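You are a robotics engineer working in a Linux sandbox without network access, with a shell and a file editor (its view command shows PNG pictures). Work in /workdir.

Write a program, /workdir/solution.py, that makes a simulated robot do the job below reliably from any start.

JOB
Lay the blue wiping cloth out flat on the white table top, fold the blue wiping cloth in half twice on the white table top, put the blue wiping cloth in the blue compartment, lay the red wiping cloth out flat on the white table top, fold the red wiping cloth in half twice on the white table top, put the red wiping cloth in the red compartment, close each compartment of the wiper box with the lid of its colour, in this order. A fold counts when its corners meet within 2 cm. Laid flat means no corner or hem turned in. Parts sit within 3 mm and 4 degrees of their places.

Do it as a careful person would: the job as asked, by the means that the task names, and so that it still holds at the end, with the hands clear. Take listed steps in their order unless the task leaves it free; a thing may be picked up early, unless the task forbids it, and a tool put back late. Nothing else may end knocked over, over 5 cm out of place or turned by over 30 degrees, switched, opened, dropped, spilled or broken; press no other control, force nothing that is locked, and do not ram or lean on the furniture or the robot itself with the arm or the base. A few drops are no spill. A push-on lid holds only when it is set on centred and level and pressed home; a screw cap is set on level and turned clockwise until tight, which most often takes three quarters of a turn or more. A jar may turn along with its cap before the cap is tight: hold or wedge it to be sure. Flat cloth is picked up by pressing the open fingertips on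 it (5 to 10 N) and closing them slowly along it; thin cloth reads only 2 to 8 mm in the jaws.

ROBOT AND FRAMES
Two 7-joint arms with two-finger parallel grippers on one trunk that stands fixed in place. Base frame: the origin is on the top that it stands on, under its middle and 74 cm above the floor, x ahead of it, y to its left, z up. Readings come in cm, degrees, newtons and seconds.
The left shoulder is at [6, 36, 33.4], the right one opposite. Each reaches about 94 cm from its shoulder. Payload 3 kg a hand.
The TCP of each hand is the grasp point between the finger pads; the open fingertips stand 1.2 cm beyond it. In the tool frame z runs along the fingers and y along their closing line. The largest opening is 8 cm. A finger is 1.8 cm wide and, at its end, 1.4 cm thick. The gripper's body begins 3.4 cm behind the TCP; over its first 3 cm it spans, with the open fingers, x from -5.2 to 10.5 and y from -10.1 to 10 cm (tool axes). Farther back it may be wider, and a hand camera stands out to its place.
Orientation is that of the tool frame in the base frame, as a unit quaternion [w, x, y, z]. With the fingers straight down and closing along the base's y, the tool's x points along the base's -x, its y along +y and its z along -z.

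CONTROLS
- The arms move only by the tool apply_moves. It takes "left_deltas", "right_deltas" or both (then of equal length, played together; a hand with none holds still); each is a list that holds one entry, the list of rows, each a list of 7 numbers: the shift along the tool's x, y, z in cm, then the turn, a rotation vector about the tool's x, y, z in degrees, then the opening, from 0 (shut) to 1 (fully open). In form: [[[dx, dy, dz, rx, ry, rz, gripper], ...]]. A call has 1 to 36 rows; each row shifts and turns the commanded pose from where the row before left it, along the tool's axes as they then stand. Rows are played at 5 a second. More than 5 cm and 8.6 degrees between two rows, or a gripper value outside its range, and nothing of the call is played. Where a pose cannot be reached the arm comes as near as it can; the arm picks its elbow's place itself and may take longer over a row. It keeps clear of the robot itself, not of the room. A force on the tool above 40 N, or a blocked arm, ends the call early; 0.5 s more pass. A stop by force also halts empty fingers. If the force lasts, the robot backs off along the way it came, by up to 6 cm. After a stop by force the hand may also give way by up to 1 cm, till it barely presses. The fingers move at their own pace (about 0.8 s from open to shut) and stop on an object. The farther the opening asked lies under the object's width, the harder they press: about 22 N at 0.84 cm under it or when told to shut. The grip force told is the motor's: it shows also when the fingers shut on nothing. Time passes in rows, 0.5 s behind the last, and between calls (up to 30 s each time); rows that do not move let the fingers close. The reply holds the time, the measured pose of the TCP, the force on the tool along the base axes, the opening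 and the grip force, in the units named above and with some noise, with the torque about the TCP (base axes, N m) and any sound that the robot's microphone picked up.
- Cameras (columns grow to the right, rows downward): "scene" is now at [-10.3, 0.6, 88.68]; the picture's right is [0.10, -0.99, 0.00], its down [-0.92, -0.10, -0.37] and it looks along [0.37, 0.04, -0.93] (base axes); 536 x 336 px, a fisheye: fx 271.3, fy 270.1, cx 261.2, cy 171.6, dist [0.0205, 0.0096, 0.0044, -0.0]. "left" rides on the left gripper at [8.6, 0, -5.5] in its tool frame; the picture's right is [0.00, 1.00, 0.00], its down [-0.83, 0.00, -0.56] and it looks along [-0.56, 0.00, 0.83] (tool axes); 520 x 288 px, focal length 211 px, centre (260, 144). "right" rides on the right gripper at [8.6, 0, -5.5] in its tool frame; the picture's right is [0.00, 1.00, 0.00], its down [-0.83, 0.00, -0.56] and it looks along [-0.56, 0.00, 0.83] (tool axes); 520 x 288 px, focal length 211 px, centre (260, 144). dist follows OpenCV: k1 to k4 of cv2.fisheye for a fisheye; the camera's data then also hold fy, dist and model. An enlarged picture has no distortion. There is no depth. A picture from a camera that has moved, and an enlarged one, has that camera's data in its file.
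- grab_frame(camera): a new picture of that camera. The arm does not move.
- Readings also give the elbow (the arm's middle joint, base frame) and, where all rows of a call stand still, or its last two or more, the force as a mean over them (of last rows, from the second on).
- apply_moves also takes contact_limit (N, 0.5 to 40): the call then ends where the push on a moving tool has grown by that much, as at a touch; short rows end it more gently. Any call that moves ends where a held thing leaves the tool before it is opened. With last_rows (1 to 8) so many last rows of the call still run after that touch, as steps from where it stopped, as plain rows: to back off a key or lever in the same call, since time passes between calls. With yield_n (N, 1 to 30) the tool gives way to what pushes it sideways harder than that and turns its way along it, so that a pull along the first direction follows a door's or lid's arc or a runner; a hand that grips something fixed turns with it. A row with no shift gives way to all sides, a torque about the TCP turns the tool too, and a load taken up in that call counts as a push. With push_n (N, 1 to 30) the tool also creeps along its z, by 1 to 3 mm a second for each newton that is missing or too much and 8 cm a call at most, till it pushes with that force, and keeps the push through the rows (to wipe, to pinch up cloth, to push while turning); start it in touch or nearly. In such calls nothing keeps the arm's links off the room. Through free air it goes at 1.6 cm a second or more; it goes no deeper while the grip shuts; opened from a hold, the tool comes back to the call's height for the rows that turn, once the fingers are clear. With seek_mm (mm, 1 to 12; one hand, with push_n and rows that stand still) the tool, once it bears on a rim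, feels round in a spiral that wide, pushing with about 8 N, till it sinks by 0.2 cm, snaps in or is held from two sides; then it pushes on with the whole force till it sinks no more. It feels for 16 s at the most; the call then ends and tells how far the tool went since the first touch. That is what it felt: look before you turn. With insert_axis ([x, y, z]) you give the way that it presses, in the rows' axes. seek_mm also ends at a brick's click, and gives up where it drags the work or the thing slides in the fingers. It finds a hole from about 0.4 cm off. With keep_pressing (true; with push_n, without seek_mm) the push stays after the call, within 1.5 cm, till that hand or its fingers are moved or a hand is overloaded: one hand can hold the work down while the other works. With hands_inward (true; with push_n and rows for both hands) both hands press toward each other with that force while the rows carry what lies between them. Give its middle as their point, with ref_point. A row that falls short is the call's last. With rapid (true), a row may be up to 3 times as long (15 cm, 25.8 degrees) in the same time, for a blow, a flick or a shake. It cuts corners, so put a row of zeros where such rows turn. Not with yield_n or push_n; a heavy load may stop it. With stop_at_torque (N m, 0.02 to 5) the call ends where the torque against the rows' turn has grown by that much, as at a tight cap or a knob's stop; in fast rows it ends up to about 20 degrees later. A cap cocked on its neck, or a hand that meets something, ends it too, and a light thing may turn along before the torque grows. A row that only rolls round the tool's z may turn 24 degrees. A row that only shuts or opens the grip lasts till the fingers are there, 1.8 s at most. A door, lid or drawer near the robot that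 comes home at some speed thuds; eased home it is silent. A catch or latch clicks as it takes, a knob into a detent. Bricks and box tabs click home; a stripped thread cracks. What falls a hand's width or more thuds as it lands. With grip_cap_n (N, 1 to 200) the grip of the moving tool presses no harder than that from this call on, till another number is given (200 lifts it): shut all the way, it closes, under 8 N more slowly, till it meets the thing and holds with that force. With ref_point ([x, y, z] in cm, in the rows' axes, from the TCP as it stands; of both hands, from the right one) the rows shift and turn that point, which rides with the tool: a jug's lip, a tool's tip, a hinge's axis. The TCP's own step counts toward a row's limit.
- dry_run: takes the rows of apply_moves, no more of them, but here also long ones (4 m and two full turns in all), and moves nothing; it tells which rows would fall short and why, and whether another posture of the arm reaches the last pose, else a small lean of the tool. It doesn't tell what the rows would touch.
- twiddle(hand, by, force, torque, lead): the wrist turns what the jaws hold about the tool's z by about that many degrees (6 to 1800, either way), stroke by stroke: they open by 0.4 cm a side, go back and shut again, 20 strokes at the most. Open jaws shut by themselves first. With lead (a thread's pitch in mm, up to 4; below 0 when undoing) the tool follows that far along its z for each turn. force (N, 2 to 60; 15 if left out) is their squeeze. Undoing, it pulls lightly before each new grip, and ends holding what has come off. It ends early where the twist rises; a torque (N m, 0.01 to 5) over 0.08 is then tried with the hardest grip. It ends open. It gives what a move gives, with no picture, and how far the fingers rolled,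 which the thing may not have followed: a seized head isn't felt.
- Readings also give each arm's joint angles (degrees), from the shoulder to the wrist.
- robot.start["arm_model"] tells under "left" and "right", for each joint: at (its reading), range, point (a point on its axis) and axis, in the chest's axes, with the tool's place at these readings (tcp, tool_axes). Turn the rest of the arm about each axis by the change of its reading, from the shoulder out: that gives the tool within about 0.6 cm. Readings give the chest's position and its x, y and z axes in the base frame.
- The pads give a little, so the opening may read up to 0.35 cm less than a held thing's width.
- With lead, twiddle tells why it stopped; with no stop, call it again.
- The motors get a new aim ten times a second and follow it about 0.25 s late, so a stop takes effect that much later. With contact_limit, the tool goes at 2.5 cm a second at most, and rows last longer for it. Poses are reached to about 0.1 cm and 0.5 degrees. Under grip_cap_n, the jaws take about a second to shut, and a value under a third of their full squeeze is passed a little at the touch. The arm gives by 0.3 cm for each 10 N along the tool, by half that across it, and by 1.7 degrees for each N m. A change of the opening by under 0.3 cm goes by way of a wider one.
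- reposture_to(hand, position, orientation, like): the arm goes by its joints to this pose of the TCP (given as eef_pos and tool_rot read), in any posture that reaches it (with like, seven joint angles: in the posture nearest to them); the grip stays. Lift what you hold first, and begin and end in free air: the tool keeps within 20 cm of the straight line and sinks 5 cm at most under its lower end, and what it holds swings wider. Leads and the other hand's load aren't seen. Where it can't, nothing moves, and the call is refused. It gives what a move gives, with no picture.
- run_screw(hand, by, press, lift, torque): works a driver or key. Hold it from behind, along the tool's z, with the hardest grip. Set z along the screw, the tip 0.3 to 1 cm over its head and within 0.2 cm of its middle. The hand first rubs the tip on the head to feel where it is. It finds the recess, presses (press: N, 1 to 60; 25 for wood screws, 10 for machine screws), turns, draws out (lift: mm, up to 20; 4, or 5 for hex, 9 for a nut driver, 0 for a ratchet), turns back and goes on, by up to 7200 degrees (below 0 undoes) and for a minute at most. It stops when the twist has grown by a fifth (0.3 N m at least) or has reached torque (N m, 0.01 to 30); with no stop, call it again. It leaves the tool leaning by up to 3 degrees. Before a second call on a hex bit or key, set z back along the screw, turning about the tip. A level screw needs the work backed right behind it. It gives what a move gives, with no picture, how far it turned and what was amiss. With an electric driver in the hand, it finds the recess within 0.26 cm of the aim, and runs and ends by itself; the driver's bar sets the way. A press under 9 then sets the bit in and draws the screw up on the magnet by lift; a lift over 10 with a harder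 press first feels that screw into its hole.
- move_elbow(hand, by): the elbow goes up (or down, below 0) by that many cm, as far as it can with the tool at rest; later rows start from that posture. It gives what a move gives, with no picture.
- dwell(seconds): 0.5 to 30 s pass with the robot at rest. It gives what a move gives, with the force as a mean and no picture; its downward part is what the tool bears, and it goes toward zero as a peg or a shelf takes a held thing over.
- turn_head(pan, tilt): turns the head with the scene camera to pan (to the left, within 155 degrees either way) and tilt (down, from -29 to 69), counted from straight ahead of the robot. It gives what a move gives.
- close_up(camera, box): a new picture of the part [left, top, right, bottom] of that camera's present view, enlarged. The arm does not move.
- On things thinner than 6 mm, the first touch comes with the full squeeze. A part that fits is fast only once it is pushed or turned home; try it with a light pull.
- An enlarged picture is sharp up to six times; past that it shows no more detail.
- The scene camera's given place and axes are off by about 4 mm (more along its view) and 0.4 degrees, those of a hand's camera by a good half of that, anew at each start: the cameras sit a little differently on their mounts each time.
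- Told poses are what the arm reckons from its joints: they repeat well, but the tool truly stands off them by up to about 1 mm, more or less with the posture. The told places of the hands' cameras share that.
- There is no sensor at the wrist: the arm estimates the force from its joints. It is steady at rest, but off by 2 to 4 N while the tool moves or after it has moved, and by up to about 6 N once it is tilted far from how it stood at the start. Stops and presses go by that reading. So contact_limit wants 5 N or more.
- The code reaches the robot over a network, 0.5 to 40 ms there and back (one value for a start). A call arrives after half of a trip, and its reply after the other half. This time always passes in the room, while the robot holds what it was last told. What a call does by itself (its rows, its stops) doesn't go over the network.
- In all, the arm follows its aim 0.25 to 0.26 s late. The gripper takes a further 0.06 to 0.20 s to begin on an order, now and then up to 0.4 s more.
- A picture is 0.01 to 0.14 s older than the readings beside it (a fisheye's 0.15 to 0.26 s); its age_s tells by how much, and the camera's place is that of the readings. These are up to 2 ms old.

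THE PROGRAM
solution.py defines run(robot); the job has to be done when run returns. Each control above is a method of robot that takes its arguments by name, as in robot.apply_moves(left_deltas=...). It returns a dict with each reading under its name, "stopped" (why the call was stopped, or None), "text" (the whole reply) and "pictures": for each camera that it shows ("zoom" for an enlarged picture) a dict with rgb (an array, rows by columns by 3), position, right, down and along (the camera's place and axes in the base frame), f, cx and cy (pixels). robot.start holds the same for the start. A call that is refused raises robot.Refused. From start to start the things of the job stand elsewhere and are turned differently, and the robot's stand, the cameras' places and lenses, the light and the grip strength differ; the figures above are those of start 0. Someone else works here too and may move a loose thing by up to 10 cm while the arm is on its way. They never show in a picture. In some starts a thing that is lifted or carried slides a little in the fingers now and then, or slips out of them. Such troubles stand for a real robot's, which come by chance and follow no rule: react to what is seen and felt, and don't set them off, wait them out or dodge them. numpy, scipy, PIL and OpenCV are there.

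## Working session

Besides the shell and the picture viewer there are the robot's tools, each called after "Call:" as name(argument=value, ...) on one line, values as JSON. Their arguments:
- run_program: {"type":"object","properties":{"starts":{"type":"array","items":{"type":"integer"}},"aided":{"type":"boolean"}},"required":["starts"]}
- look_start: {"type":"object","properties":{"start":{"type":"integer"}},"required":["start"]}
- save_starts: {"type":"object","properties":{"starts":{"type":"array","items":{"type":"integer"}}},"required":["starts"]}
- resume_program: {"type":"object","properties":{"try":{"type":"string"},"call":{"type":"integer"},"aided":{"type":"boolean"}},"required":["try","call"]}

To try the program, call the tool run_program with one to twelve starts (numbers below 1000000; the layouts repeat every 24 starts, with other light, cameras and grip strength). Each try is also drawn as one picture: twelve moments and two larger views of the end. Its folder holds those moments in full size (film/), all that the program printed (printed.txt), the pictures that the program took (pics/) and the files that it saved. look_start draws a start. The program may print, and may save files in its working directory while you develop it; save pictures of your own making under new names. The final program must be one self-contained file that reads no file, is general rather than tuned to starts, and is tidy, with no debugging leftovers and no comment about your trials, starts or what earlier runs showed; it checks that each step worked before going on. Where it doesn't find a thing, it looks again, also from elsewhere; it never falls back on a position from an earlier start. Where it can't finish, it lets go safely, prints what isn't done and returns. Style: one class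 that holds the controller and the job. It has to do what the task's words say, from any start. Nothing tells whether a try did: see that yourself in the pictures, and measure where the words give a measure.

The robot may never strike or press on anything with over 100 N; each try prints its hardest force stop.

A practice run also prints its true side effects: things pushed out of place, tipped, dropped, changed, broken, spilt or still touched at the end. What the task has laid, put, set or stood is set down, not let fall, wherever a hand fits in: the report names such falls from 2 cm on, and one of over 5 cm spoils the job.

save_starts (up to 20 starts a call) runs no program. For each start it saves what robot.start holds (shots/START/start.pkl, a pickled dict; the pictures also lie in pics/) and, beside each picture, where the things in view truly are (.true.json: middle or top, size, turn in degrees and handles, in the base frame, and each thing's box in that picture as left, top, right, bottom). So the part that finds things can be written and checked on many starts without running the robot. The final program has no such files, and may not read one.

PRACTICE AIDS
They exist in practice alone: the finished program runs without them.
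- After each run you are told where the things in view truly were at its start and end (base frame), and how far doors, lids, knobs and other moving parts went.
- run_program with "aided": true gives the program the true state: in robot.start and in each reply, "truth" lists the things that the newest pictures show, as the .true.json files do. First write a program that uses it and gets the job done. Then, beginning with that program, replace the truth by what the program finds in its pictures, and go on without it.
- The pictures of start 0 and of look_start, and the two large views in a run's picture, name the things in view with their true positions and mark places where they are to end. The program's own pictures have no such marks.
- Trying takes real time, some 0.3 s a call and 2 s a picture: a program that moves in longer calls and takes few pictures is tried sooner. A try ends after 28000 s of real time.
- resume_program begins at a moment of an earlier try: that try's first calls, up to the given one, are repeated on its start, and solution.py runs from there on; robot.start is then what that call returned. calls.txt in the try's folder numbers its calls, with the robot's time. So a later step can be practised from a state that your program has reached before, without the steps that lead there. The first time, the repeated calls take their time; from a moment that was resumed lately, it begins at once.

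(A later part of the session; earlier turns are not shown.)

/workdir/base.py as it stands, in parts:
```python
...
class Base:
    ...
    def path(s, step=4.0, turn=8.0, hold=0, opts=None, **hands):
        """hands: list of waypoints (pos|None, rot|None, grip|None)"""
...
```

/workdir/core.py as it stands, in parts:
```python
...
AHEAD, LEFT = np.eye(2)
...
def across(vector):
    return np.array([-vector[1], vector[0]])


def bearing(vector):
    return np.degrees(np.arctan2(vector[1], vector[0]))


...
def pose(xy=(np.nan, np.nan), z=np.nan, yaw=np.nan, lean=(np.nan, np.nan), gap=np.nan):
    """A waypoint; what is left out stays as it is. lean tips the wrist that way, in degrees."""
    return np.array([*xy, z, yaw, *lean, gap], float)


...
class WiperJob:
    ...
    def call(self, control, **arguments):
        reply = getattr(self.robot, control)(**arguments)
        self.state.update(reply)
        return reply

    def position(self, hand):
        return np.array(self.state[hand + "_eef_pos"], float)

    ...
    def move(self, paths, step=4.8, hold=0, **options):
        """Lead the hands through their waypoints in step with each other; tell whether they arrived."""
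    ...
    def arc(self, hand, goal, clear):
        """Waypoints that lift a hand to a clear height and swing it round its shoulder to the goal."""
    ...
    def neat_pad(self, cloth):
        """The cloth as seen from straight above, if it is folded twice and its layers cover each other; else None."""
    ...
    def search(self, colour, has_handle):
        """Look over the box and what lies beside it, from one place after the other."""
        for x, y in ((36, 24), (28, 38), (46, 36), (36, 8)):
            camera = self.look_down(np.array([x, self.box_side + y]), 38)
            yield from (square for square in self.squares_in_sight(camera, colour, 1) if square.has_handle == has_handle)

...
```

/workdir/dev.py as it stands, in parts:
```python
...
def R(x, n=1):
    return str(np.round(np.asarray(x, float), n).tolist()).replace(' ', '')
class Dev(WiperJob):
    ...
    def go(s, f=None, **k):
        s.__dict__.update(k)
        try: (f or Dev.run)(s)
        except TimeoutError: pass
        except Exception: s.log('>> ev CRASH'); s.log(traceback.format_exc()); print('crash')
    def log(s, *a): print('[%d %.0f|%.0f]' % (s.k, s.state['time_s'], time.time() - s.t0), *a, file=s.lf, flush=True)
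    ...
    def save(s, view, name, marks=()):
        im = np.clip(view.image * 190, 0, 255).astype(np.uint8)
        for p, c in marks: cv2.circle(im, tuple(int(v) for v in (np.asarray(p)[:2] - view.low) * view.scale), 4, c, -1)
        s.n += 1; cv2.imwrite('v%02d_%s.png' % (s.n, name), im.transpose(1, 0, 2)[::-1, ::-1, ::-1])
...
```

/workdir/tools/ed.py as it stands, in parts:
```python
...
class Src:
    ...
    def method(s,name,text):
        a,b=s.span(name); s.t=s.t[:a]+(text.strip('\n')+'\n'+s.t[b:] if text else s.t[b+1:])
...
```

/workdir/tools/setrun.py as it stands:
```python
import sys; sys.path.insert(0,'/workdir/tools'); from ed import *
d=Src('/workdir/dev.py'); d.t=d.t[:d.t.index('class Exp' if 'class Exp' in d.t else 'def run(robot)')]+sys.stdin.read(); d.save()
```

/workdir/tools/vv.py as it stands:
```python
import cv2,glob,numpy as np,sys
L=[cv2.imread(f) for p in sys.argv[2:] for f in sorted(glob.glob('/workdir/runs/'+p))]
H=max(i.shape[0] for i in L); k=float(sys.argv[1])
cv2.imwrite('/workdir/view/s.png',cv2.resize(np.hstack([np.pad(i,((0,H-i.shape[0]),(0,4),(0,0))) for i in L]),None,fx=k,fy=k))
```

```bash
cd /workdir && cat > tools/ps.py <<'E'
#!/usr/bin/env python3
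# ps.py RUN: per fold: corner offsets in layer order (top outer, top inner, bottom inner, bottom outer)
import sys,glob,re,json,numpy as np
def C(l): m=re.search(r'all \S+ (\[\[.*\]\])',l); return np.array(json.loads(m[1])) if m else None
def f(x): return ' '.join('%4.1f'%v for v in np.ravel(x))
for d in sorted(glob.glob(f'/workdir/runs/{sys.argv[1]}_*')):
    n=0
    for l in open(d+'/log.txt'):
        if '>> see' in l: last=C(l)
        if '>> fold1' in l:
            c=last-last.mean(0); o=[np.argmax(c[:,:2]@w) for w in ((-1,-1),(1,-1),(1,1),(-1,1))]; flat=last[o,2]
        if '>> strip' in l: st=C(l)[o]; jut=json.loads(l.split()[5])[3]; n=0; h=[]
        if '>> held' in l: h.append(C(l)[o])
        if '>> pad' in l and n==0:
            n=1; c=C(l)[o]; print('\n'+d[-4:],'flat',f(flat),'|st',f(st[:,2]),'j%.1f'%jut,'b',f(h[-1][:2,2]),'|x',f(c[:3,0]-c[3,0]),'y',f(c[:3,1]-c[3,1]),'z',f(c[:3,2]),l.split()[4][0],l.split()[5],re.search(r'all (\S+)',l)[1],end='')
        if '>> inbox' in l:
            c=C(l)[o]; print('\n'+' '*50,'box %4.1f %4.1f'%tuple(c[3,:2]),'   |x',f(c[:3,1]-c[3,1]),'y',f(c[3,0]-c[:3,0]),'z',f(c[:3,2]-.4),l.split()[4][0],l.split()[5],re.search(r'all (\S+)',l)[1],end='')
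print()
E
python3 tools/ps.py 091; grep -h ">> edge" runs/091*/log.txt | cut -d' ' -f5- | tr '\n' ';'; for s in 3015 3021; do grep ">> pad" runs/091_start$s/log.txt | head -2 | cut -c1-170; done; python3 tools/vv.py 0.9 '091*3014/v1[24]*' '091*3018/v2[02]*' '091*3015/v15*' '091*3021/v13*'; cp view/s.png view/t.png;  python3 tools/vv.py 0.9 '091*3013/v0[89]*' '091*3016/v0[89]*' '091*3019/v0[89]*'
```

```text
3012 flat  0.9  0.1  0.1  0.1 |st -1.1  0.0  0.8  0.6 j1.6 b  4.1  3.6 |x -0.3 -0.2 -0.3 y -0.4 -0.4  0.2 z  1.3  0.7  0.5 T [7.0,7.3,7.3,7.3] 1.0
                                                   box 41.1 31.1    |x -0.2 -0.4 -0.4 y -0.2 -0.2  0.2 z  1.3  0.5  0.4 T [7.8,8.2] 1.1
3012 flat  0.7  0.1  0.4  0.3 |st -0.6  0.0  0.5  0.1 j1.9 b  3.3  3.5 |x  0.5 -0.1  0.4 y -0.3 -0.5  0.0 z  1.1  0.7  0.6 T [6.7,7.3,7.8,7.2] 1.2
                                                   box 23.4 30.9    |x  0.7 -0.5 -0.1 y  0.3 -0.3  0.0 z  1.2  0.8  0.5 T [8.1,9.4] 1.4
3013 flat  0.5  0.1  0.1  1.0 |st -0.1  0.0  0.3  0.1 j2.0 b  2.8  3.5 |x  2.0  0.9  0.2 y -0.2 -0.2  0.1 z  1.4  1.2  0.3 T [6.3,7.5,7.9,7.2] 2.4
                                                   box 40.5 32.2    |x  2.0  1.2  0.3 y -0.7 -0.5 -0.1 z  1.2  1.1  0.3 F [12.0,12.4] 2.4
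3013 flat  0.1  0.8  0.1  0.7 |st  0.4  1.1  0.3  0.1 j2.2 b  3.7  4.0 |x  1.2  0.4  0.6 y  0.3  0.0 -0.1 z  1.1  0.7  0.3 T [6.6,7.4,7.6,7.1] 1.6
                                                   box 20.4 33.4    |x  0.3 -0.1  0.0 y -0.2  0.0 -0.3 z  0.7  0.5  0.3 T [7.7,9.2] 0.7
3014 flat  1.2  0.1  1.5  0.6 |st -0.5 -0.5  1.5  0.1 j2.0 b  3.3  3.7 |x  0.6  0.0  0.3 y -0.2 -0.1  0.1 z  1.3  0.7  0.4 T [6.6,7.3,7.9,7.5] 1.4
3015 flat  0.3  0.1  0.1  1.2 |st -0.2  0.0  0.3  0.1 j1.9 b  4.0  4.1 |x  0.4 -0.5  0.1 y  0.0  0.1  0.0 z  0.9  0.6  0.3 T [6.7,7.3,7.7,7.5] 1.0
3016 flat  0.4  1.1  0.1  0.7 |st -2.5 -1.6  0.3  0.1 j2.5 b  2.6  4.6 |x -0.9 -2.3 -0.1 y  0.2 -1.0  0.0 z  0.3  0.1  0.3 F [7.4,7.3,7.4,7.3] 2.5
                                                   box 44.5 31.4    |x  2.9  2.0 -0.1 y  2.0  0.5  0.1 z  2.3  2.7  0.3 F [12.5,12.6] 4.2
3016 flat  0.4  0.2  0.1  1.5 |st -0.8 -0.5  0.2  0.1 j2.2 b  3.7  4.0 |x  0.5 -0.4  0.1 y  0.0 -0.3  0.2 z  1.2  0.9  0.2 T [6.6,7.4,7.9,7.5] 1.2
                                                   box 20.9 32.8    |x -0.5 -1.0 -0.3 y -0.9 -0.6 -0.1 z  1.1  0.9  0.2 T [7.9,8.2] 1.4
3017 flat  0.5  0.2  0.1  0.1 |st -0.4 -0.1  0.5  0.1 j1.9 b  3.4  3.7 |x  0.6  0.1  0.0 y  0.0  0.1  0.3 z  1.0  0.4  0.2 T [6.7,7.4,7.5,7.2] 1.1
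                                                   box 41.5 31.9    |x -0.4 -0.5 -0.4 y -0.5 -0.3  0.0 z  1.0  0.4  0.3 T [7.8,8.6] 1.1
3017 flat  1.2  0.1  2.9  1.2 |st -0.7 -0.4  2.7  0.1 j1.6 b  3.3  3.3 |x  0.6  0.2  0.2 y -0.3 -0.4 -0.1 z  1.5  1.1  0.7 T [6.3,7.2,8.2,7.6] 1.6
                                                   box 21.5 32.1    |x  0.1 -0.1 -0.1 y -0.7 -0.4 -0.3 z  1.4  1.0  0.7 T [7.7,8.6] 1.5
3018 flat  0.7  0.1  0.2  1.3 |st -0.4 -0.2  0.7  0.1 j1.8 b  3.6  3.6 |x  0.4 -0.1 -0.2 y -0.1 -0.2  0.1 z  1.4  1.3  0.4 T [6.9,7.3,7.6,7.2] 1.4
                                                   box 41.5 27.3    |x  0.0 -0.6 -0.4 y -0.4 -0.3  0.0 z  1.3  1.2  0.2 T [7.6,8.5] 1.3
3018 flat  1.5  0.4  0.1  0.8 |st -0.2  0.6  0.3  0.1 j1.7 b  3.3  2.9 |x  0.2  0.3 -0.3 y -0.6 -0.6  0.0 z  0.7  0.4  0.3 T [7.1,7.4,7.5,7.6] 0.9
3019 flat  0.1  1.6  0.4  0.7 |st  0.1  1.6  0.8  0.1 j2.1 b  3.4  3.5 |x  0.9 -0.3  0.9 y -0.8 -2.1  0.3 z  2.6  0.7  0.5 T [6.4,7.3,8.2,7.4] 2.8
                                                   box 41.2 32.2    |x  0.5 -0.4  0.2 y -1.2 -2.1 -0.1 z  2.5  0.7  0.6 T [7.9,9.2] 2.7
3020 flat  0.1  0.2  0.1  1.2 |st  0.1  0.4  0.3  0.1 j1.8 b  3.1  3.4 |x  1.2  0.6  0.0 y  0.0  0.1  0.1 z  0.6  0.4  0.3 T [6.5,7.6,7.6,7.2] 1.3
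                                                   box 42.1 31.0    |x  1.4  1.3 -0.2 y  0.5  0.8  0.1 z  0.6  0.4  0.3 T [8.2,8.9] 1.7
3021 flat  0.1  0.6  0.1  1.1 |st -0.6 -0.1  0.3  0.1 j2.0 b  3.6  3.7 |x  0.8  0.4  0.0 y -0.3 -0.6  0.0 z  0.9  0.4  0.3 T [6.6,7.4,7.9,7.3] 1.2
3021 flat  0.1  1.0  0.1  0.7 |st -0.6  1.0  0.2  0.1 j2.1 b  3.8  3.7 |x  0.5  0.0 -0.1 y  0.3  0.2 -0.1 z  0.5  0.3  0.2 T [6.7,7.3,7.3,7.3] 0.8
                                                   box 42.3 30.2    |x  0.0 -0.3 -0.1 y  0.0  0.0 -0.1 z  0.6  0.4  0.2 T [7.7,8.8] 0.5
3022 flat  0.7  0.1  0.1  0.9 |st -0.9 -0.3  0.3  0.1 j1.8 b  4.3  3.9 |x -0.3 -0.2 -0.1 y -0.3 -0.5  0.1 z  1.2  1.0  0.3 T [7.0,7.3,7.2,7.2] 1.2
                                                   box 40.8 31.3    |x -0.1 -0.4 -0.2 y -0.3 -0.6  0.0 z  1.3  1.1  0.3 T [7.8,7.8] 1.2
3022 flat  0.1  0.9  0.2  0.3 |st  0.2  0.5  0.4  0.1 j2.4 b  3.9  4.1 |x  0.9 -0.1  0.2 y  0.1  0.1  0.2 z  1.0  0.8  0.4 T [6.7,7.3,7.7,7.2] 1.3
                                                   box 22.6 31.5    |x  0.4 -0.6 -0.3 y  0.4  0.4  0.2 z  0.8  0.5  0.4 T [7.7,8.3] 1.0
3023 flat  0.5  0.1  0.1  1.1 |st -0.5 -0.2  0.3  0.1 j1.9 b  3.3  3.3 |x  0.9  0.7  0.0 y -0.2 -0.1 -0.1 z  1.1  0.5  0.4 T [6.6,7.3,7.6,7.2] 1.4
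                                                   box 40.9 30.7    |x  0.9 -0.6 -0.4 y  0.1 -0.2 -0.2 z  0.8  0.3  0.2 T [7.8,8.0] 1.6
3023 flat  1.4  0.1  0.1  1.0 |st  0.0  0.2  0.3  0.1 j1.9 b  3.3  3.4 |x  0.9  0.4  0.4 y -0.4 -0.4  0.0 z  1.4  0.4  0.3 T [6.5,7.3,7.9,7.2] 1.6
                                                   box 21.5 32.4    |x  0.0 -0.2  0.0 y -0.3 -0.2 -0.1 z  1.2  0.4  0.3 T [7.6,9.0] 1.1
62.05 -0.20;62.05 -1.20;62.00 -0.50;61.90 0.40;62.10 0.35;61.90 -1.35;61.90 0.15;61.90 -2.35;61.90 -0.60;62.10 0.60;62.00 -1.00;61.90 0.15;[183 388|998] >> pad True [6.7,7.3,7.7,7.5] open 0.26 top 1.6 pair 0.7 all 1.0 [[44.1,-0.2,0.6],[45.0,-0.3,0.9],[44.6,-0.3,0.1],[44.7,-0.3,0.3]]
[192 412|1043] >> pad True [6.6,7.1,8.0,7.4] open 0.26 top 3.5 pair 0.7 all 1.1 [[46.2,11.7,0.6],[47.3,11.8,0.8],[46.7,11.7,0.1],[46.8,11.8,0.3]]
[161 322|802] >> pad True [6.6,7.4,7.9,7.3] open 0.26 top 1.5 pair 0.7 all 1.2 [[44.3,2.8,0.1],[44.3,2.8,0.3],[44.7,2.2,0.4],[45.1,2.5,0.9]]
[171 346|860] >> pad False 0.0 open 0.27 top 4.7 pair 0.8 all 1.3 [[43.7,7.3,0.1],[43.7,7.3,0.3],[44.3,7.2,0.4],[44.7,7.8,0.8]]
```

View /workdir/view/t.png

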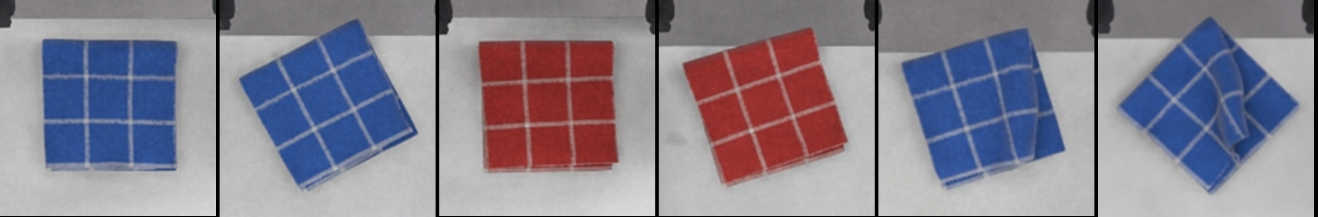

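View /workdir/view/s.png

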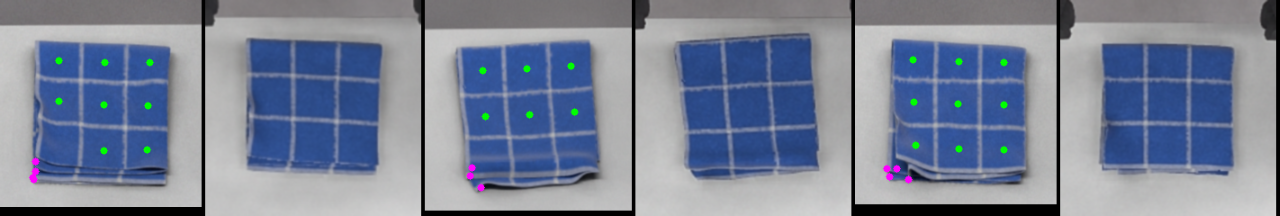

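```bash
cd /workdir && for d in runs/091*; do echo -n "${d: -4} "; awk '/>> strip/{n=0} />> pad/{n++; k=0; if(n==1)printf "%s",$6} /app l/{k++; if(n==1&&k==2) printf " %s ",$5} /STOP/{if(n==1)printf "STOP "} />> pad/{if(n==2) print "top",$10; }' $d/log.txt | tr '\n' '|'; echo; done; sed -n '/^\[161 /,/^\[171 /p' runs/091_start3021/log.txt | cut -c1-130
```

```text
3012 [7.0,7.3,7.3,7.3] [50.71,-15.78,2.49] top 1.5|[6.7,7.3,7.8,7.2] [50.33,-16.51,1.94] STOP top 1.5|
3013 [6.3,7.5,7.9,7.2] [50.82,-14.4,2.6] top 1.7|[6.6,7.4,7.6,7.1] [50.62,-14.78,2.39] top 1.5|
3014 [6.6,7.3,7.9,7.5] [51.17,-15.56,2.62] top 1.6|
3015 [6.7,7.3,7.7,7.5] [51.38,-17.04,2.69] top 3.5|
3016 [7.4,7.3,7.4,7.3] [50.52,-15.89,2.73] top 1.7|[6.6,7.4,7.9,7.5] [51.71,-15.66,2.06] top 1.6|
3017 [6.7,7.4,7.5,7.2] [50.58,-14.11,2.22] top 1.5|[6.3,7.2,8.2,7.6] [51.08,-13.6,2.17] top 1.5|
3018 [6.9,7.3,7.6,7.2] [50.1,-18.84,2.34] top 1.8|[7.1,7.4,7.5,7.6] [50.82,-19.1,2.21] top 2.0|
3019 [6.4,7.3,8.2,7.4] [50.7,-15.11,2.19] top 2.6|
3020 [6.5,7.6,7.6,7.2] [50.04,-14.27,2.54] top 2.9|
3021 [6.6,7.4,7.9,7.3] [50.94,-15.1,2.69] top 4.7|[6.7,7.3,7.3,7.3] [51.14,-14.57,2.46] top 1.5|
3022 [7.0,7.3,7.2,7.2] [50.49,-15.35,2.45] top 1.6|[6.7,7.3,7.7,7.2] [50.81,-15.66,2.38] top 1.6|
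3023 [6.6,7.3,7.6,7.2] [50.25,-16.58,2.12] top 1.5|[6.5,7.3,7.9,7.2] [50.67,-16.81,2.13] top 1.7|
[161 322|802] >> pad True [6.6,7.4,7.9,7.3] open 0.26 top 1.5 pair 0.7 all 1.2 [[44.3,2.8,0.1],[44.3,2.8,0.3],[44.7,2.2,0.4],[45.1
[162 325|806] app l [50.94,-15.07,10.29] F [1.0,1.0,1.0] w 7.08 q [20,45,33,95,-31,49,-22]
[163 326|808] app l [50.94,-15.1,2.69] F [1.0,0.0,0.0] w 7.08 q [24,53,29,92,-34,43,-21]
[164 334|835] app l [55.7,4.07,1.59] F [-0.0,-0.0,-0.0] w 6.96 q [3,43,28,114,-37,31,-33]
[165 336|844] app l [55.98,4.2,3.2] F [0.0,-0.0,-2.0] w 6.96 q [2,41,29,114,-36,33,-34]
[166 340|851] app l [46.72,62.08,17.17] F [1.0,-0.0,-0.0] w 3.96 q [-62,5,30,140,-4,36,-120]
[167 342|852] rep l [47.0,62.02,17.05] F [0.0,0.0,-0.0] w 3.96 q [-40,5,8,140,-1,36,-122]
[168 342|854] > survey 28.533333 62.1
[169 342|855] >> see v12 area 202 [4, 1] open 0.27 top 4.7 pair 0.8 all 1.3 [[43.7,7.3,0.1],[43.7,7.3,0.3],[44.3,7.2,0.4],[44.7,7.
[170 346|860] app l [57.87,7.72,20.83] F [-1.0,1.0,-0.0] w 7.76 q [10,36,18,86,4,90,26]
[171 346|860] >> pad False 0.0 open 0.27 top 4.7 pair 0.8 all 1.3 [[43.7,7.3,0.1],[43.7,7.3,0.3],[44.3,7.2,0.4],[44.7,7.8,0.8]]
```

```bash
cd /workdir && grep ">> pad" runs/091_start3014/log.txt | head -3 | cut -c1-160; grep -E "app l" runs/091_start3018/log.txt | awk -F'[][,]' '$6<2 && $4>50 {print $4,$5,$6}' | tail -14 | tr '\n' ';'; python3 - <<'E'
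import sys; sys.path.insert(0,'/workdir/tools'); from ed import *
s=Src()
s.method('travel','''
    def travel(self, goals, clear=10):
        """Go through free air. Rows are steps, so a long way ends a little off; the next ones start from the true place."""
        arrived = self.move({hand: self.arc(hand, goal, clear) for hand, goal in goals.items()})
        for hand in goals:
            self.aim[hand][:3] = self.position(hand)
        return arrived
''')
s.save()
E
cat > tools/exp_p.py <<'E'
class Exp(Dev):
    def shot(s, hands, box=None):
        s.shots += tuple(cv2.resize(s.call('close_up', camera=h, box=box)['pictures']['zoom']['rgb'], (400, 267), interpolation=cv2.INTER_AREA) for h in hands)
        L = list(s.shots) + [s.shots[0] * 0] * (-len(s.shots) % 4)
        cv2.imwrite('shots.png', (255 * (np.vstack([np.hstack(L[i:i + 4]) for i in range(0, len(L), 4)])[:, :, ::-1] / 255) ** 0.6).astype(np.uint8))
def f(s):
    s.table_end = 62.0; c = SimpleNamespace(middle=np.array([53, -5.]), colour='blue')
    pad = s.neat_pad(c)
    for off, gap, z, d in ((1.8, 3.5, 1.27, (1.5, 5)), (1.8, 5, 1.27, (1.5, 5)), (1.8, 7, 1.27, (1.5, 5)), (1.8, 3.5, 1.5, (1.5, 5))):
        B = lambda m, w, g, z: pose(m - off * w - (8.3 + g) * across(w), z, bearing(w) - 90, (0, 0), gap)
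        s.travel({'left': B(pad.middle, pad.way, 2, 10)}); s.move({'left': [B(pad.middle, pad.way, 2, 2.4)]})
        s.move({'left': [pose(z=z), B(pad.middle, pad.way, 0, z), B(pad.middle + np.array(d) / 3, AHEAD, 0, z)]}, step=0.6); s.shot(['left'], [110, 88, 410, 288])
        s.move({'left': [B(pad.middle + d, AHEAD, 0, z)]}, step=0.6); s.shot(['left'], [110, 88, 410, 288]); p = s.position('left')
        s.move({'left': [B(pad.middle + d, AHEAD, 1, z), pose(z=3)]}, step=0.6)
        c.middle = pad.middle + d; pad = s.neat_pad(c); s.log('> T', gap, p[2], R(pad.middle - c.middle), R(bearing(pad.way)))
def run(robot):
    Exp(robot).go(f, accept=True)
E
python3 tools/setrun.py < tools/exp_p.py
```

```text
[163 357|900] >> pad True [6.6,7.3,7.9,7.5] open 0.26 top 1.4 pair 0.9 all 1.4 [[44.6,1.6,0.7],[44.9,1.8,0.4],[44.6,1.7,0.1],[45.2,1.5,1.3]]
[173 383|953] >> pad True [6.4,7.3,8.3,7.6] open 0.27 top 1.6 pair 1.0 all 1.4 [[44.0,12.8,0.7],[44.2,13.1,0.4],[44.0,12.9,0.1],[44.8,13.3,1.2]]
[181 396|970] >> pad True [6.4,7.3,8.3,7.6] open 0.27 top 1.6 pair 1.0 all 1.4 [[44.0,12.8,0.7],[44.2,13.1,0.4],[44.0,12.9,0.1],[44.8,13.3,1.2]]
62.59 -2.63 1.93;55.27 -0.02 1.42;62.92 8.99 0.38;62.62 9.0 1.76;53.47 -21.41 1.81;53.49 -21.41 1.88;53.44 -21.36 1.89;53.44 -21.37 1.88;53.42 -21.38 1.82;53.45 -21.37 1.88;63.02 -2.33 -0.41;62.83 -2.36 1.82;55.14 -0.05 1.25;55.53 0.24 1.26;
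```

```bash
cd /workdir && wc -l core.py dev.py solution.py && cat core.py | sed -n 1,420p
```

```text
  1066 core.py
   139 dev.py
  1205 solution.py
  2410 total
"""Flatten, fold and stow two wiping cloths, then close the wiper box with its two lids."""
import re
from itertools import chain, product
from types import SimpleNamespace

import cv2
import numpy as np
from scipy.spatial.transform import Rotation

HANDS = ("right", "left")
COLOURS = ("blue", "red")
SIDE = {"right": -1, "left": 1}
SHOULDER = {"right": np.array([6.0, -36.0]), "left": np.array([6.0, 36.0])}
PARK = {"right": (53, -44), "left": (47, 62)}
REST_POSTURE = [-15, 10, 0, 135, 0, 35, -105]
AHEAD, LEFT = np.eye(2)
WAYS = np.array([(1, 0), (0, 1), (-1, 0), (0, -1)])
CLOTH, CELL = 30.0, 5.0         # side of a cloth and of one square of its check, cm
OPENING, RIM, PITCH = 18.4, 5.0, 19.6       # a compartment: inner side, wall height, distance to the other one
LID, LID_TOP, SEATED = 19.0, 0.95, 5.25     # a lid: side, height of its plate on the table and on the box
TOUCH = 1.4                     # height of the TCP when the fingertips meet one layer of cloth
GIVE = 0.03                     # how far an arm gives along its tool, cm for each newton
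JUT = 2.4                       # how far the spine of a folded cloth is pushed out past the table to be taken
EMPTY = 0.08                    # shut jaws that read less than this hold nothing
# The way of the TCP that trails a hanging cloth out on the table: distance before the end, and height.
TRAIL = ((46.5, 39), (39, 35.8), (30, 29), (19.5, 20.5), (11.2, 12.7), (5.5, 6), (3, 2.7), (0, 2.7))
# The way of the right TCP that turns a cloth folded once until one end juts out past the table: x, y, yaw, lean.
SWING = ((-11, 0, 0, 20), (-11, 0, 22, 20), (-11, 0, 45, 20), (-9, 0, 68, 15), (-4, 0, 90, 10), (0.5, -0.5, 90, 10))
# The way of the outer fingertips that scoop up that end: distance past the table, height, and opening of the jaws.
SCOOP = ((3.5, 4, 8), (3.5, -3.6, 8), (0.5, -3.6, 8), (0.5, -1, 5), (0.5, 0.4, 3.5), (0.1, 0.9, 0))
# The way of the TCPs that turn it over like a page: distance from the other end, height and lean.
PAGE = ((5, 4, 15), (8.3, 6, 5), (5, 9, 5), (0.5, 11.5, 0), (-4.5, 12.5, -5), (-9.5, 10.5, -15))
# The way of the TCP that lays a folded cloth into a compartment: distance past its middle, and height.
STOW_LAY = ((-24, 4.5), (-18, 4.5), (-12, 9.5), (-7, 9.5), (-2, 8), (3.2, 5.3), (2.4, 3.3))


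def unit(vector):
    return np.asarray(vector, float) / (np.linalg.norm(vector) + 1e-9)


def across(vector):
    return np.array([-vector[1], vector[0]])


def bearing(vector):
    return np.degrees(np.arctan2(vector[1], vector[0]))


def heading(degrees):
    return np.array([np.cos(np.radians(degrees)), np.sin(np.radians(degrees))])


def nearest_turn(angle, to, period):
    return (angle - to + period / 2) % period - period / 2 + to


def disc(size):
    return cv2.getStructuringElement(cv2.MORPH_ELLIPSE, (int(size) | 1, int(size) | 1))


def pose(xy=(np.nan, np.nan), z=np.nan, yaw=np.nan, lean=(np.nan, np.nan), gap=np.nan):
    """A waypoint; what is left out stays as it is. lean tips the wrist that way, in degrees."""
    return np.array([*xy, z, yaw, *lean, gap], float)


def attitude(waypoint):
    """The tool's orientation at a waypoint: fingers down, turned by yaw, then leant."""
    return (Rotation.from_rotvec([-waypoint[5], waypoint[4], 0], degrees=True)
            * Rotation.from_euler("z", waypoint[3], degrees=True) * Rotation.from_quat([0, 1, 0, 0]))


class WiperJob:
    """The controller of the robot and the job that it does."""

    def __init__(self, robot):
        self.robot = robot
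        self.state = dict(robot.start)
        self.aim = {hand: pose(yaw=0, gap=8) for hand in HANDS}
        for hand in HANDS:
            self.adopt_pose(hand)
        self.scene = None                   # the newest picture of the scene camera
        self.scene_shift = np.zeros(2)      # error of the scene camera on the table, from the hand cameras
        self.hand_errors = {hand: np.zeros(3) for hand in HANDS}    # of each hand's camera, along its own axes
        self.seats = {}                     # where each compartment was last seen
        self.lids, self.lid_rests = {}, {}  # where each lid was last set down, and where it lay at first
        self.table_end = None               # x of the far edge of the table
        self.held_edge = np.zeros(2)        # the way that the edge last held points, as the cloth was laid down
        self.chance = np.random.default_rng(0)      # varies the choice among pinches that are about as good

    @property
    def box_side(self):
        """y of the box wall that faces the cloths."""
        return min(seat.middle[1] for seat in self.seats.values()) - PITCH / 2

    @property
    def lane(self):
        """y of the middle of the place where cloths are worked."""
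        return self.box_side - 31

    # ------------------------------------------------------------------ motion

    def call(self, control, **arguments):
        reply = getattr(self.robot, control)(**arguments)
        self.state.update(reply)
        return reply

    def position(self, hand):
        return np.array(self.state[hand + "_eef_pos"], float)

    def width(self, hand):
        return self.state[hand + "_gripper_width"]

    def adopt_pose(self, hand):
        """Take the measured pose as the one that the next rows start from."""
        turn = Rotation.from_quat(np.roll(self.state[hand + "_tool_rot"], -1))
        up = turn.apply([0, 0, -1])
        lean = unit(up[:2]) * np.degrees(np.arccos(min(1.0, up[2])))
        upright = Rotation.from_rotvec([lean[1], -lean[0], 0], degrees=True) * turn
        yaw = nearest_turn(bearing(upright.apply([-1, 0, 0])), self.aim[hand][3], 360)
        place = self.position(hand)
        self.aim[hand] = pose(place[:2], place[2], yaw, lean, self.aim[hand][6])

    def move(self, paths, step=4.8, hold=0, **options):
        """Lead the hands through their waypoints in step with each other; tell whether they arrived."""
        tracks = {hand: [self.aim[hand]] for hand in paths}
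        for index in range(max(map(len, paths.values()))):
            goals, count = {}, 1
            for hand, path in paths.items():
                last, goal = tracks[hand][-1], path[min(index, len(path) - 1)]
                goals[hand] = np.where(np.isnan(goal), last, goal)
                change = goals[hand] - last
                count = max(count, np.linalg.norm(change[:3]) / step, np.linalg.norm(change[3:6]) / 7.5,
                            -change[6] / (2.5 * step))
            for hand, track in tracks.items():
                track.extend(np.linspace(track[-1], goals[hand], int(np.ceil(count)) + 1)[1:])
        tracks = {hand: np.array(track + track[-1:] * hold) for hand, track in tracks.items()}
        while True:
            done, stopped = self.play({hand: track[:37] for hand, track in tracks.items()}, options)
            tracks = {hand: track[done:] for hand, track in tracks.items()}
            if stopped and not ("left the tool" in stopped and self.holding(paths)):
                return False
            if all(len(track) == 1 for track in tracks.values()):
                return True
            if stopped:         # only a spare pleat has slid out of the jaws
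                return self.move({hand: track[1:] for hand, track in tracks.items()}, step, **options)

    def play(self, tracks, options):
        """Play one call's worth of poses; give the number of rows done, and the reason if they ended short."""
        rows = {hand + "_deltas": [[[*attitude(a).inv().apply(b[:3] - a[:3]).tolist(),
                                     *(attitude(a).inv() * attitude(b)).as_rotvec(degrees=True).tolist(),
                                     float(np.clip(b[6] / 8, 0, 1))] for a, b in zip(track, track[1:])]]
                for hand, track in tracks.items()}
        stopped = self.call("apply_moves", **rows, **options)["stopped"]
        last_row = re.search(r"row (\d+)", stopped or "")
        done = min(int(last_row[1]) if last_row else 36, *(len(track) - 1 for track in tracks.values()))
        short = [hand for hand, track in tracks.items() if np.linalg.norm(track[-1, :3] - self.position(hand)) > 1.5]
        for hand, track in tracks.items():
            self.aim[hand] = track[done]
            if stopped or hand in short:
                self.adopt_pose(hand)
        return done, stopped or ("fell short" if short else None)

    @staticmethod
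    def easy_lean(hand, xy):
        """Near its own shoulder an arm reaches the table only with the wrist leant outward."""
        outward = xy - SHOULDER[hand]
        return unit(outward) * np.clip(2.5 * (33 - np.linalg.norm(outward)), 0, 38)

    def arc(self, hand, goal, clear):
        """Waypoints that lift a hand to a clear height and swing it round its shoulder to the goal."""
        start = self.aim[hand].copy()
        start[2] = max(start[2], clear)
        goal = np.where(np.isnan(goal), start, goal)
        first, last = start[:2] - SHOULDER[hand], goal[:2] - SHOULDER[hand]
        shares = np.linspace(0, 1, 2 + int(abs(bearing(last) - bearing(first)) // 25))
        path = [start + share * (goal - start) for share in shares]
        for share, point in zip(shares, path):
            reach = np.interp(share, [0, 1], [np.linalg.norm(first), np.linalg.norm(last)])
            point[:2] = SHOULDER[hand] + reach * heading(np.interp(share, [0, 1], [bearing(first), bearing(last)]))
        return path

    def travel(self, goals, clear=10):
        """Go through free air. Rows are steps, so a long way ends a little off; the next ones start from the true place."""
        arrived = self.move({hand: self.arc(hand, goal, clear) for hand, goal in goals.items()})
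        for hand in goals:
            self.aim[hand][:3] = self.position(hand)
        return arrived

    def park(self):
        """Take both open hands out of the scene camera's way, with the elbows in their rest posture."""
        self.let_go()
        goals = {hand: pose(PARK[hand], 17, -90 * SIDE[hand], (0, 0), 4) for hand in HANDS}
        away = {hand: goal for hand, goal in goals.items() if np.abs(self.aim[hand] - goal).max() > 1}
        if away:
            self.travel(away)
        for hand, goal in goals.items():
            astray = np.linalg.norm(self.position(hand) - goal[:3]) > 2
            if astray or abs(self.state[hand + "_joint angles"][2]) > 20:
                try:
                    self.call("reposture_to", hand=hand, position=goal[:3].tolist(),
                              orientation=np.roll(attitude(goal).as_quat(), 1).tolist(), like=REST_POSTURE)
                    self.aim[hand] = goal
                    self.adopt_pose(hand)
                except self.robot.Refused:
                    self.travel({hand: goal}, clear=20)

    # ------------------------------------------------------------------ pictures

    @staticmethod
    def project(camera, points):
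        rays = np.asarray(points, float) - camera["position"]
        x, y, z = rays @ camera["right"], rays @ camera["down"], rays @ camera["along"]
        if camera.get("model") == "fisheye":
            radius = np.hypot(x, y) + 1e-9
            angle = np.arctan2(radius, z)
            scale = angle * np.polyval([*camera["dist"][::-1], 1], angle ** 2) / radius
        else:
            scale = 1 / np.maximum(z, 1e-3)
        return np.stack([camera["cx"] + camera["f"] * x * scale,
                         camera["cy"] + camera.get("fy", camera["f"]) * y * scale], -1)

    def picture(self, name):
        camera = dict(self.call("grab_frame", camera=name)["pictures"][name])
        axes = [camera[key] for key in ("right", "down", "along")]
        camera["position"] = camera["position"] + self.hand_errors.get(name, np.zeros(3)) @ axes
        return camera

    def centre_camera(self, hand):
        """The two fingers mirror each other: where their axis lies in the picture tells how far aside the camera sits."""
        camera = self.picture(hand)
        column, row = self.project(camera, self.position(hand))
        band = camera["rgb"][int(row) - 12:int(row) + 25].astype(np.float32).mean(2)
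        edges = np.abs(cv2.Sobel(np.log(band + 10), -1, 1, 0))
        match = cv2.matchTemplate(edges[:, 110:-110], cv2.flip(edges[:, 140:-140], 1), cv2.TM_CCOEFF_NORMED)
        axis = (edges.shape[1] - 1 + match.argmax() - 30) / 2
        depth = (self.position(hand) - camera["position"]) @ camera["along"]
        self.hand_errors[hand][0] += (column - axis) * depth / camera["f"]

    def top_view(self, camera, low, high, scale, height=0.2, shift=(0, 0)):
        """The picture drawn onto a level plane; columns run along x and rows along y, scale a cm."""
        x, y = np.meshgrid(*(np.arange(low[k], high[k], 1 / scale) - shift[k] for k in (0, 1)))
        pixels = self.project(camera, np.stack([x, y, np.full_like(x, height)], -1)).astype(np.float32)
        image = cv2.remap(np.ascontiguousarray(camera["rgb"]), pixels, None, cv2.INTER_LINEAR)
        image = cv2.GaussianBlur(image.astype(np.float32), (0, 0), 0.07 * scale)
        bright = image.max(2)
        table = (bright - image.min(2) < 0.25 * bright) & (bright > 30)
        white = np.median(image[table & (bright >= np.median(bright[table]))], 0) if table.any() else 160
        return SimpleNamespace(image=image / white, low=np.asarray(low, float), scale=scale, height=height)

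    @staticmethod
    def tint(view, colour):
        """How blue or how red each pixel is, whatever its brightness."""
        red, green, blue = np.moveaxis(view.image, 2, 0)
        strong, weak = (blue, red) if colour == "blue" else (red, np.maximum(green, blue))
        return (strong - weak) / (strong + weak + 0.1)

    def painted(self, view, colour, least):
        """Where a view has at least that much of the colour, with lettering and thin lines closed over."""
        mask = (self.tint(view, colour) > least).astype(np.uint8)
        mask = cv2.morphologyEx(mask, cv2.MORPH_CLOSE, disc(1.1 * view.scale))
        return cv2.morphologyEx(mask, cv2.MORPH_OPEN, disc(1.5 * view.scale))

    @staticmethod
    def sample(view, layer, points):
        """A layer of a view at these points of the table; zero outside of the view."""
        x, y = np.moveaxis(np.round((points - view.low) * view.scale).astype(int), -1, 0)
        inside = (x >= 0) & (y >= 0) & (x < layer.shape[1]) & (y < layer.shape[0])
        return layer[y * inside, x * inside] * inside

    @staticmethod
    def outlines(view, mask, least):
        """The outlines, in cm, of the patches of a mask that cover at least that area; largest first."""
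        contours = cv2.findContours(mask.astype(np.uint8), cv2.RETR_LIST, cv2.CHAIN_APPROX_NONE)[0]
        outlines = [(contour[:, 0] / view.scale + view.low).astype(np.float32) for contour in contours]
        return sorted((line for line in outlines if cv2.contourArea(line) >= least), key=cv2.contourArea, reverse=True)

    def survey(self):
        """Take a scene picture; find the box and the far edge of the table in it, which bound the work place."""
        self.scene = self.picture("scene")
        view = self.top_view(self.scene, (5, 10), (70, 80), 3, 0.4, self.scene_shift)
        blues, reds = ([np.percentile(line, 90, axis=0) - OPENING / 2 + 0.2
                        for line in self.outlines(view, self.painted(view, colour, 0.3), 120)] for colour in COLOURS)
        pairs = [pair for pair in product(blues, reds) if np.linalg.norm(pair[0] - pair[1] - PITCH * AHEAD) < 5]
        if not pairs:
            return False
        if not self.seats or all(np.linalg.norm(self.seats[colour].middle - middle) > 2.5
                                 for colour, middle in zip(COLOURS, pairs[0])):
            self.seats = {colour: SimpleNamespace(middle=middle, angle=0.0) for colour, middle in zip(COLOURS, pairs[0])}
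        if self.table_end is None:
            self.table_end = self.far_edge(self.scene, (50, self.lane - 20), (75, self.lane + 25), 4)
        return True

    def far_edge(self, camera, low, high, scale):
        """The x within that window where the white of the table falls off."""
        bright = np.median(self.top_view(camera, low, high, scale, height=0).image.mean(2), 0)
        return low[0] + (np.argmax(bright[:-4] - bright[4:]) + 2) / scale

    # ------------------------------------------------------------------ seeing cloth

    def mark_cloth(self, view, colour):
        """Add to a view where the cloth is, and where it is without the white lines of its check."""
        tint = self.tint(view, colour)
        view.mask = cv2.morphologyEx((tint > 0.2).astype(np.uint8), cv2.MORPH_CLOSE, disc(1.1 * view.scale))
        plain = (tint > 0.2) & (tint > 0.72 * cv2.morphologyEx(tint, cv2.MORPH_CLOSE, disc(1.3 * view.scale)))
        view.plain = cv2.morphologyEx(plain.astype(np.uint8), cv2.MORPH_OPEN, disc(0.7 * view.scale))
        return view

    def rough_outline(self, colour):
        view = self.top_view(self.scene, (5, -60), (self.table_end + 5, self.box_side - 0.5), 3, shift=self.scene_shift)
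        outlines = self.outlines(view, self.mark_cloth(view, colour).mask, 40)
        return outlines[0] if outlines else None

    def find_cloth(self, colour):
        """A sharp top view of the cloth with its outline and its flat facets, or None."""
        for pan in (None, -35, 25, 0):
            if pan is not None:
                self.call("turn_head", pan=pan, tilt=58)
            self.survey()
            outline = self.rough_outline(colour)
            if outline is None:
                continue
            low, high = outline.min(0) - 4, outline.max(0) + 4
            pixels = self.project(self.scene, np.c_[outline - self.scene_shift, np.zeros(len(outline))])
            size = np.array(self.scene["rgb"].shape[1::-1])
            half = min(np.ptp(pixels, axis=0).max() / 2 + 10, size[1] / 2)
            middle = np.clip((pixels.min(0) + pixels.max(0)) / 2, half, size - half)
            box = [int(value) for value in (*(middle - half), *(middle + half))]
            zoom = self.call("close_up", camera="scene", box=box)["pictures"]["zoom"]
            height = np.interp(cv2.contourArea(outline), [230, 430, 800], [1.0, 0.5, 0.2])
            cloth = self.read_cloth(self.top_view(zoom, low, high, 10, height, self.scene_shift), colour)
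            if cloth:
                return cloth
        return None

    def read_cloth(self, view, colour):
        outlines = self.outlines(view, self.mark_cloth(view, colour).mask, 40)
        if not outlines:
            return None
        moments = cv2.moments(outlines[0])
        view.colour, view.outline, view.area = colour, outlines[0], moments["m00"]
        view.middle = np.array([moments["m10"], moments["m01"]]) / moments["m00"]
        view.facets = self.facets(view)
        return view

    def facets(self, view):
        """The flat pieces of a cloth, largest first: whole squares of the check that share one lattice."""
        squares = []
        for outline in self.outlines(view, view.plain, 12):
            middle, sides, angle = cv2.minAreaRect(outline)
            whole = 3.5 < min(sides) and max(sides) < 5.4 and cv2.contourArea(outline) > 0.8 * sides[0] * sides[1]
            if whole and middle[0] < self.table_end - 2.5:
                squares.append((np.array(middle), angle))
        facets = []
        while squares:
            found = [(*squares.pop(), (0, 0))]
            for middle, angle, cell in found:
                for turn, (di, dj) in enumerate(WAYS):
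                    expected = middle + CELL * heading(angle + 90 * turn)
                    for index, (other, other_angle) in enumerate(squares):
                        other_angle = nearest_turn(other_angle, angle, 90)
                        if np.linalg.norm(other - expected) < 0.9 and abs(other_angle - angle) < 12:
                            found.append((squares.pop(index)[0], other_angle, (cell[0] + di, cell[1] + dj)))
                            break
            middles, angles, cells = (np.array(column) for column in zip(*found))
            seen, ideal = (middles - middles.mean(0)) @ [1, 1j], (cells - cells.mean(0)) @ [1, 1j]
            first = heading(np.angle(seen @ ideal.conj(), deg=True) if len(found) > 1 else angles[0])
            axes = np.array([first, across(first)])
            facets.append(SimpleNamespace(axes=axes, cells=cells, middles=middles,
                                          origin=middles.mean(0) - CELL * cells.mean(0) @ axes))
        return sorted(facets, key=lambda facet: -len(facet.cells))

    def borders_table(self, cloth, middle, outward):
        """Whether bare table lies beyond that side of a square of the check."""
        band = [middle + depth * outward + along * across(outward) for depth in (3.2, 4.2) for along in (-1.5, 0, 1.5)]
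        return self.sample(cloth, cloth.mask, np.array(band)).sum() <= 1

    def hems(self, cloth):
        """Stretches of the outline that run along a row of flat squares; free counts the squares that reach it."""
        hems = []
        for facet, way in product(cloth.facets, WAYS):
            outward = way @ facet.axes
            row = facet.middles[facet.cells @ way == (facet.cells @ way).max()]
            places = (cloth.outline - row.mean(0)) @ np.transpose([outward, across(outward)])
            places = np.roll(places, -np.argmin(np.hypot(places[:, 0] - CELL / 2, 4 * places[:, 1])), 0)
            astray = np.abs(places[:, 0] - places[0, 0]) > 1.6 + 0.12 * np.abs(places[:, 1])
            if 1 < places[0, 0] < 7 and astray.any():
                hems.append(SimpleNamespace(middle=row.mean(0), outward=outward, squares=len(row),
                                            places=places[np.arange(-np.argmax(astray[::-1]), np.argmax(astray))],
                                            free=sum(self.borders_table(cloth, middle, outward) for middle in row)))
        return hems

    def rectangle(self, cloth, cells):
        """Where the largest facet lies if it spans that many squares, and how far the outline strays from that."""
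        if not cloth.facets:
            return None
        facet = cloth.facets[0]
        span = np.ptp(facet.cells, axis=0) + 1
        if sorted(span) != sorted(cells):
            return None
        middle = facet.origin + CELL * (facet.cells.min(0) + facet.cells.max(0)) / 2 @ facet.axes
        border = [np.roll([side, along], k) for k in (0, 1) for side in (-1, 1) for along in np.linspace(-1, 1, 31)]
        border = middle + (border * (span * CELL / 2 - 0.25)) @ facet.axes
        # Hems stand up a little, so the scene camera sees them farther off than the squares.
        depths = np.array([cv2.pointPolygonTest(cloth.outline, tuple(point + 0.3 * AHEAD), True) for point in border])
        return SimpleNamespace(middle=middle, axes=facet.axes[np.argsort(-span)], squares=len(facet.cells),
                               border=border, depths=depths, lack=-depths.min(), excess=depths.max())

    def fits(self, cloth, cells, lack, excess):
        """Whether the cloth lies as a rectangle of that many squares, with its edge no farther in or out than that."""
        shape = self.rectangle(cloth, cells)
        return bool(shape) and shape.squares >= 0.83 * np.prod(cells) and shape.lack < lack and shape.excess < excess

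    def jutting_strip(self, cloth):
        """The near end and the way of a cloth that is neatly folded once and juts out past the table; else None."""
        strip = self.rectangle(cloth, (5, 3))
        if not strip or strip.squares < 12:
            return None
        strip.way = strip.axes[0] * np.sign(strip.axes[0][0])
        strip.end = strip.middle - 12.3 * strip.way
        strip.jut = strip.end[0] + 29.6 - self.table_end
```

Call:
resume_program(try="091_start3014", call=163, aided=true)

```text
start 3014: the program ran to its end; ended at 407 s after 38 calls; force stops 2, the hardest at 40 N; side effects: none; picture: runs/092_start3014/film.png
truly, at the start (base frame, cm): blue wiping cloth middle [50.4, -18.5, 2.0], its own corners [[49.4, -19.1, 0.1], [43.7, -11.6, 4.1], [47.4, -22.1, 4.9], [60.1, -23.0, 0.1]], 24% lying open; white table top top [19.5, 11.0, 0.0], turned 90.0 degrees; blue compartment top [48.3, 39.0, 0.4], turned 90.0 degrees; red wiping cloth middle [25.6, -22.5, 1.6], its own corners [[23.4, -32.6, 0.1], [27.4, -24.5, 0.1], [35.1, -12.6, 0.4], [16.7, -25.0, 0.1]], 27% lying open; red compartment top [28.7, 39.0, 0.4], turned 90.0 degrees; blue lid middle [22.4, 63.8, 1.8], turned 88.0 degrees; red lid middle [49.8, 63.8, 1.8], turned 89.0 degrees
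truly, at the end (base frame, cm): blue wiping cloth middle [56.6, 12.1, 0.6], its own corners [[50.5, 9.5, 0.4], [50.3, 19.1, 0.4], [48.9, 18.8, 0.1], [49.8, 18.8, 0.7]], 26% lying open; white table top top [19.5, 11.0, 0.0], turned 90.0 degrees; blue compartment top [48.3, 39.0, 0.4], turned 90.0 degrees; red wiping cloth middle [50.1, -45.5, 2.3], its own corners [[51.5, -56.2, 0.2], [47.4, -41.9, 0.1], [61.6, -45.1, 0.1], [47.4, -49.4, 0.2]], 25% lying open; red compartment top [28.7, 39.0, 0.4], turned 90.0 degrees; blue lid middle [22.4, 63.8, 1.8], turned 88.0 degrees; red lid middle [49.8, 63.8, 1.8], turned 89.0 degrees; wiper box middle [38.5, 39.0, 2.5], turned 90.0 degrees
```

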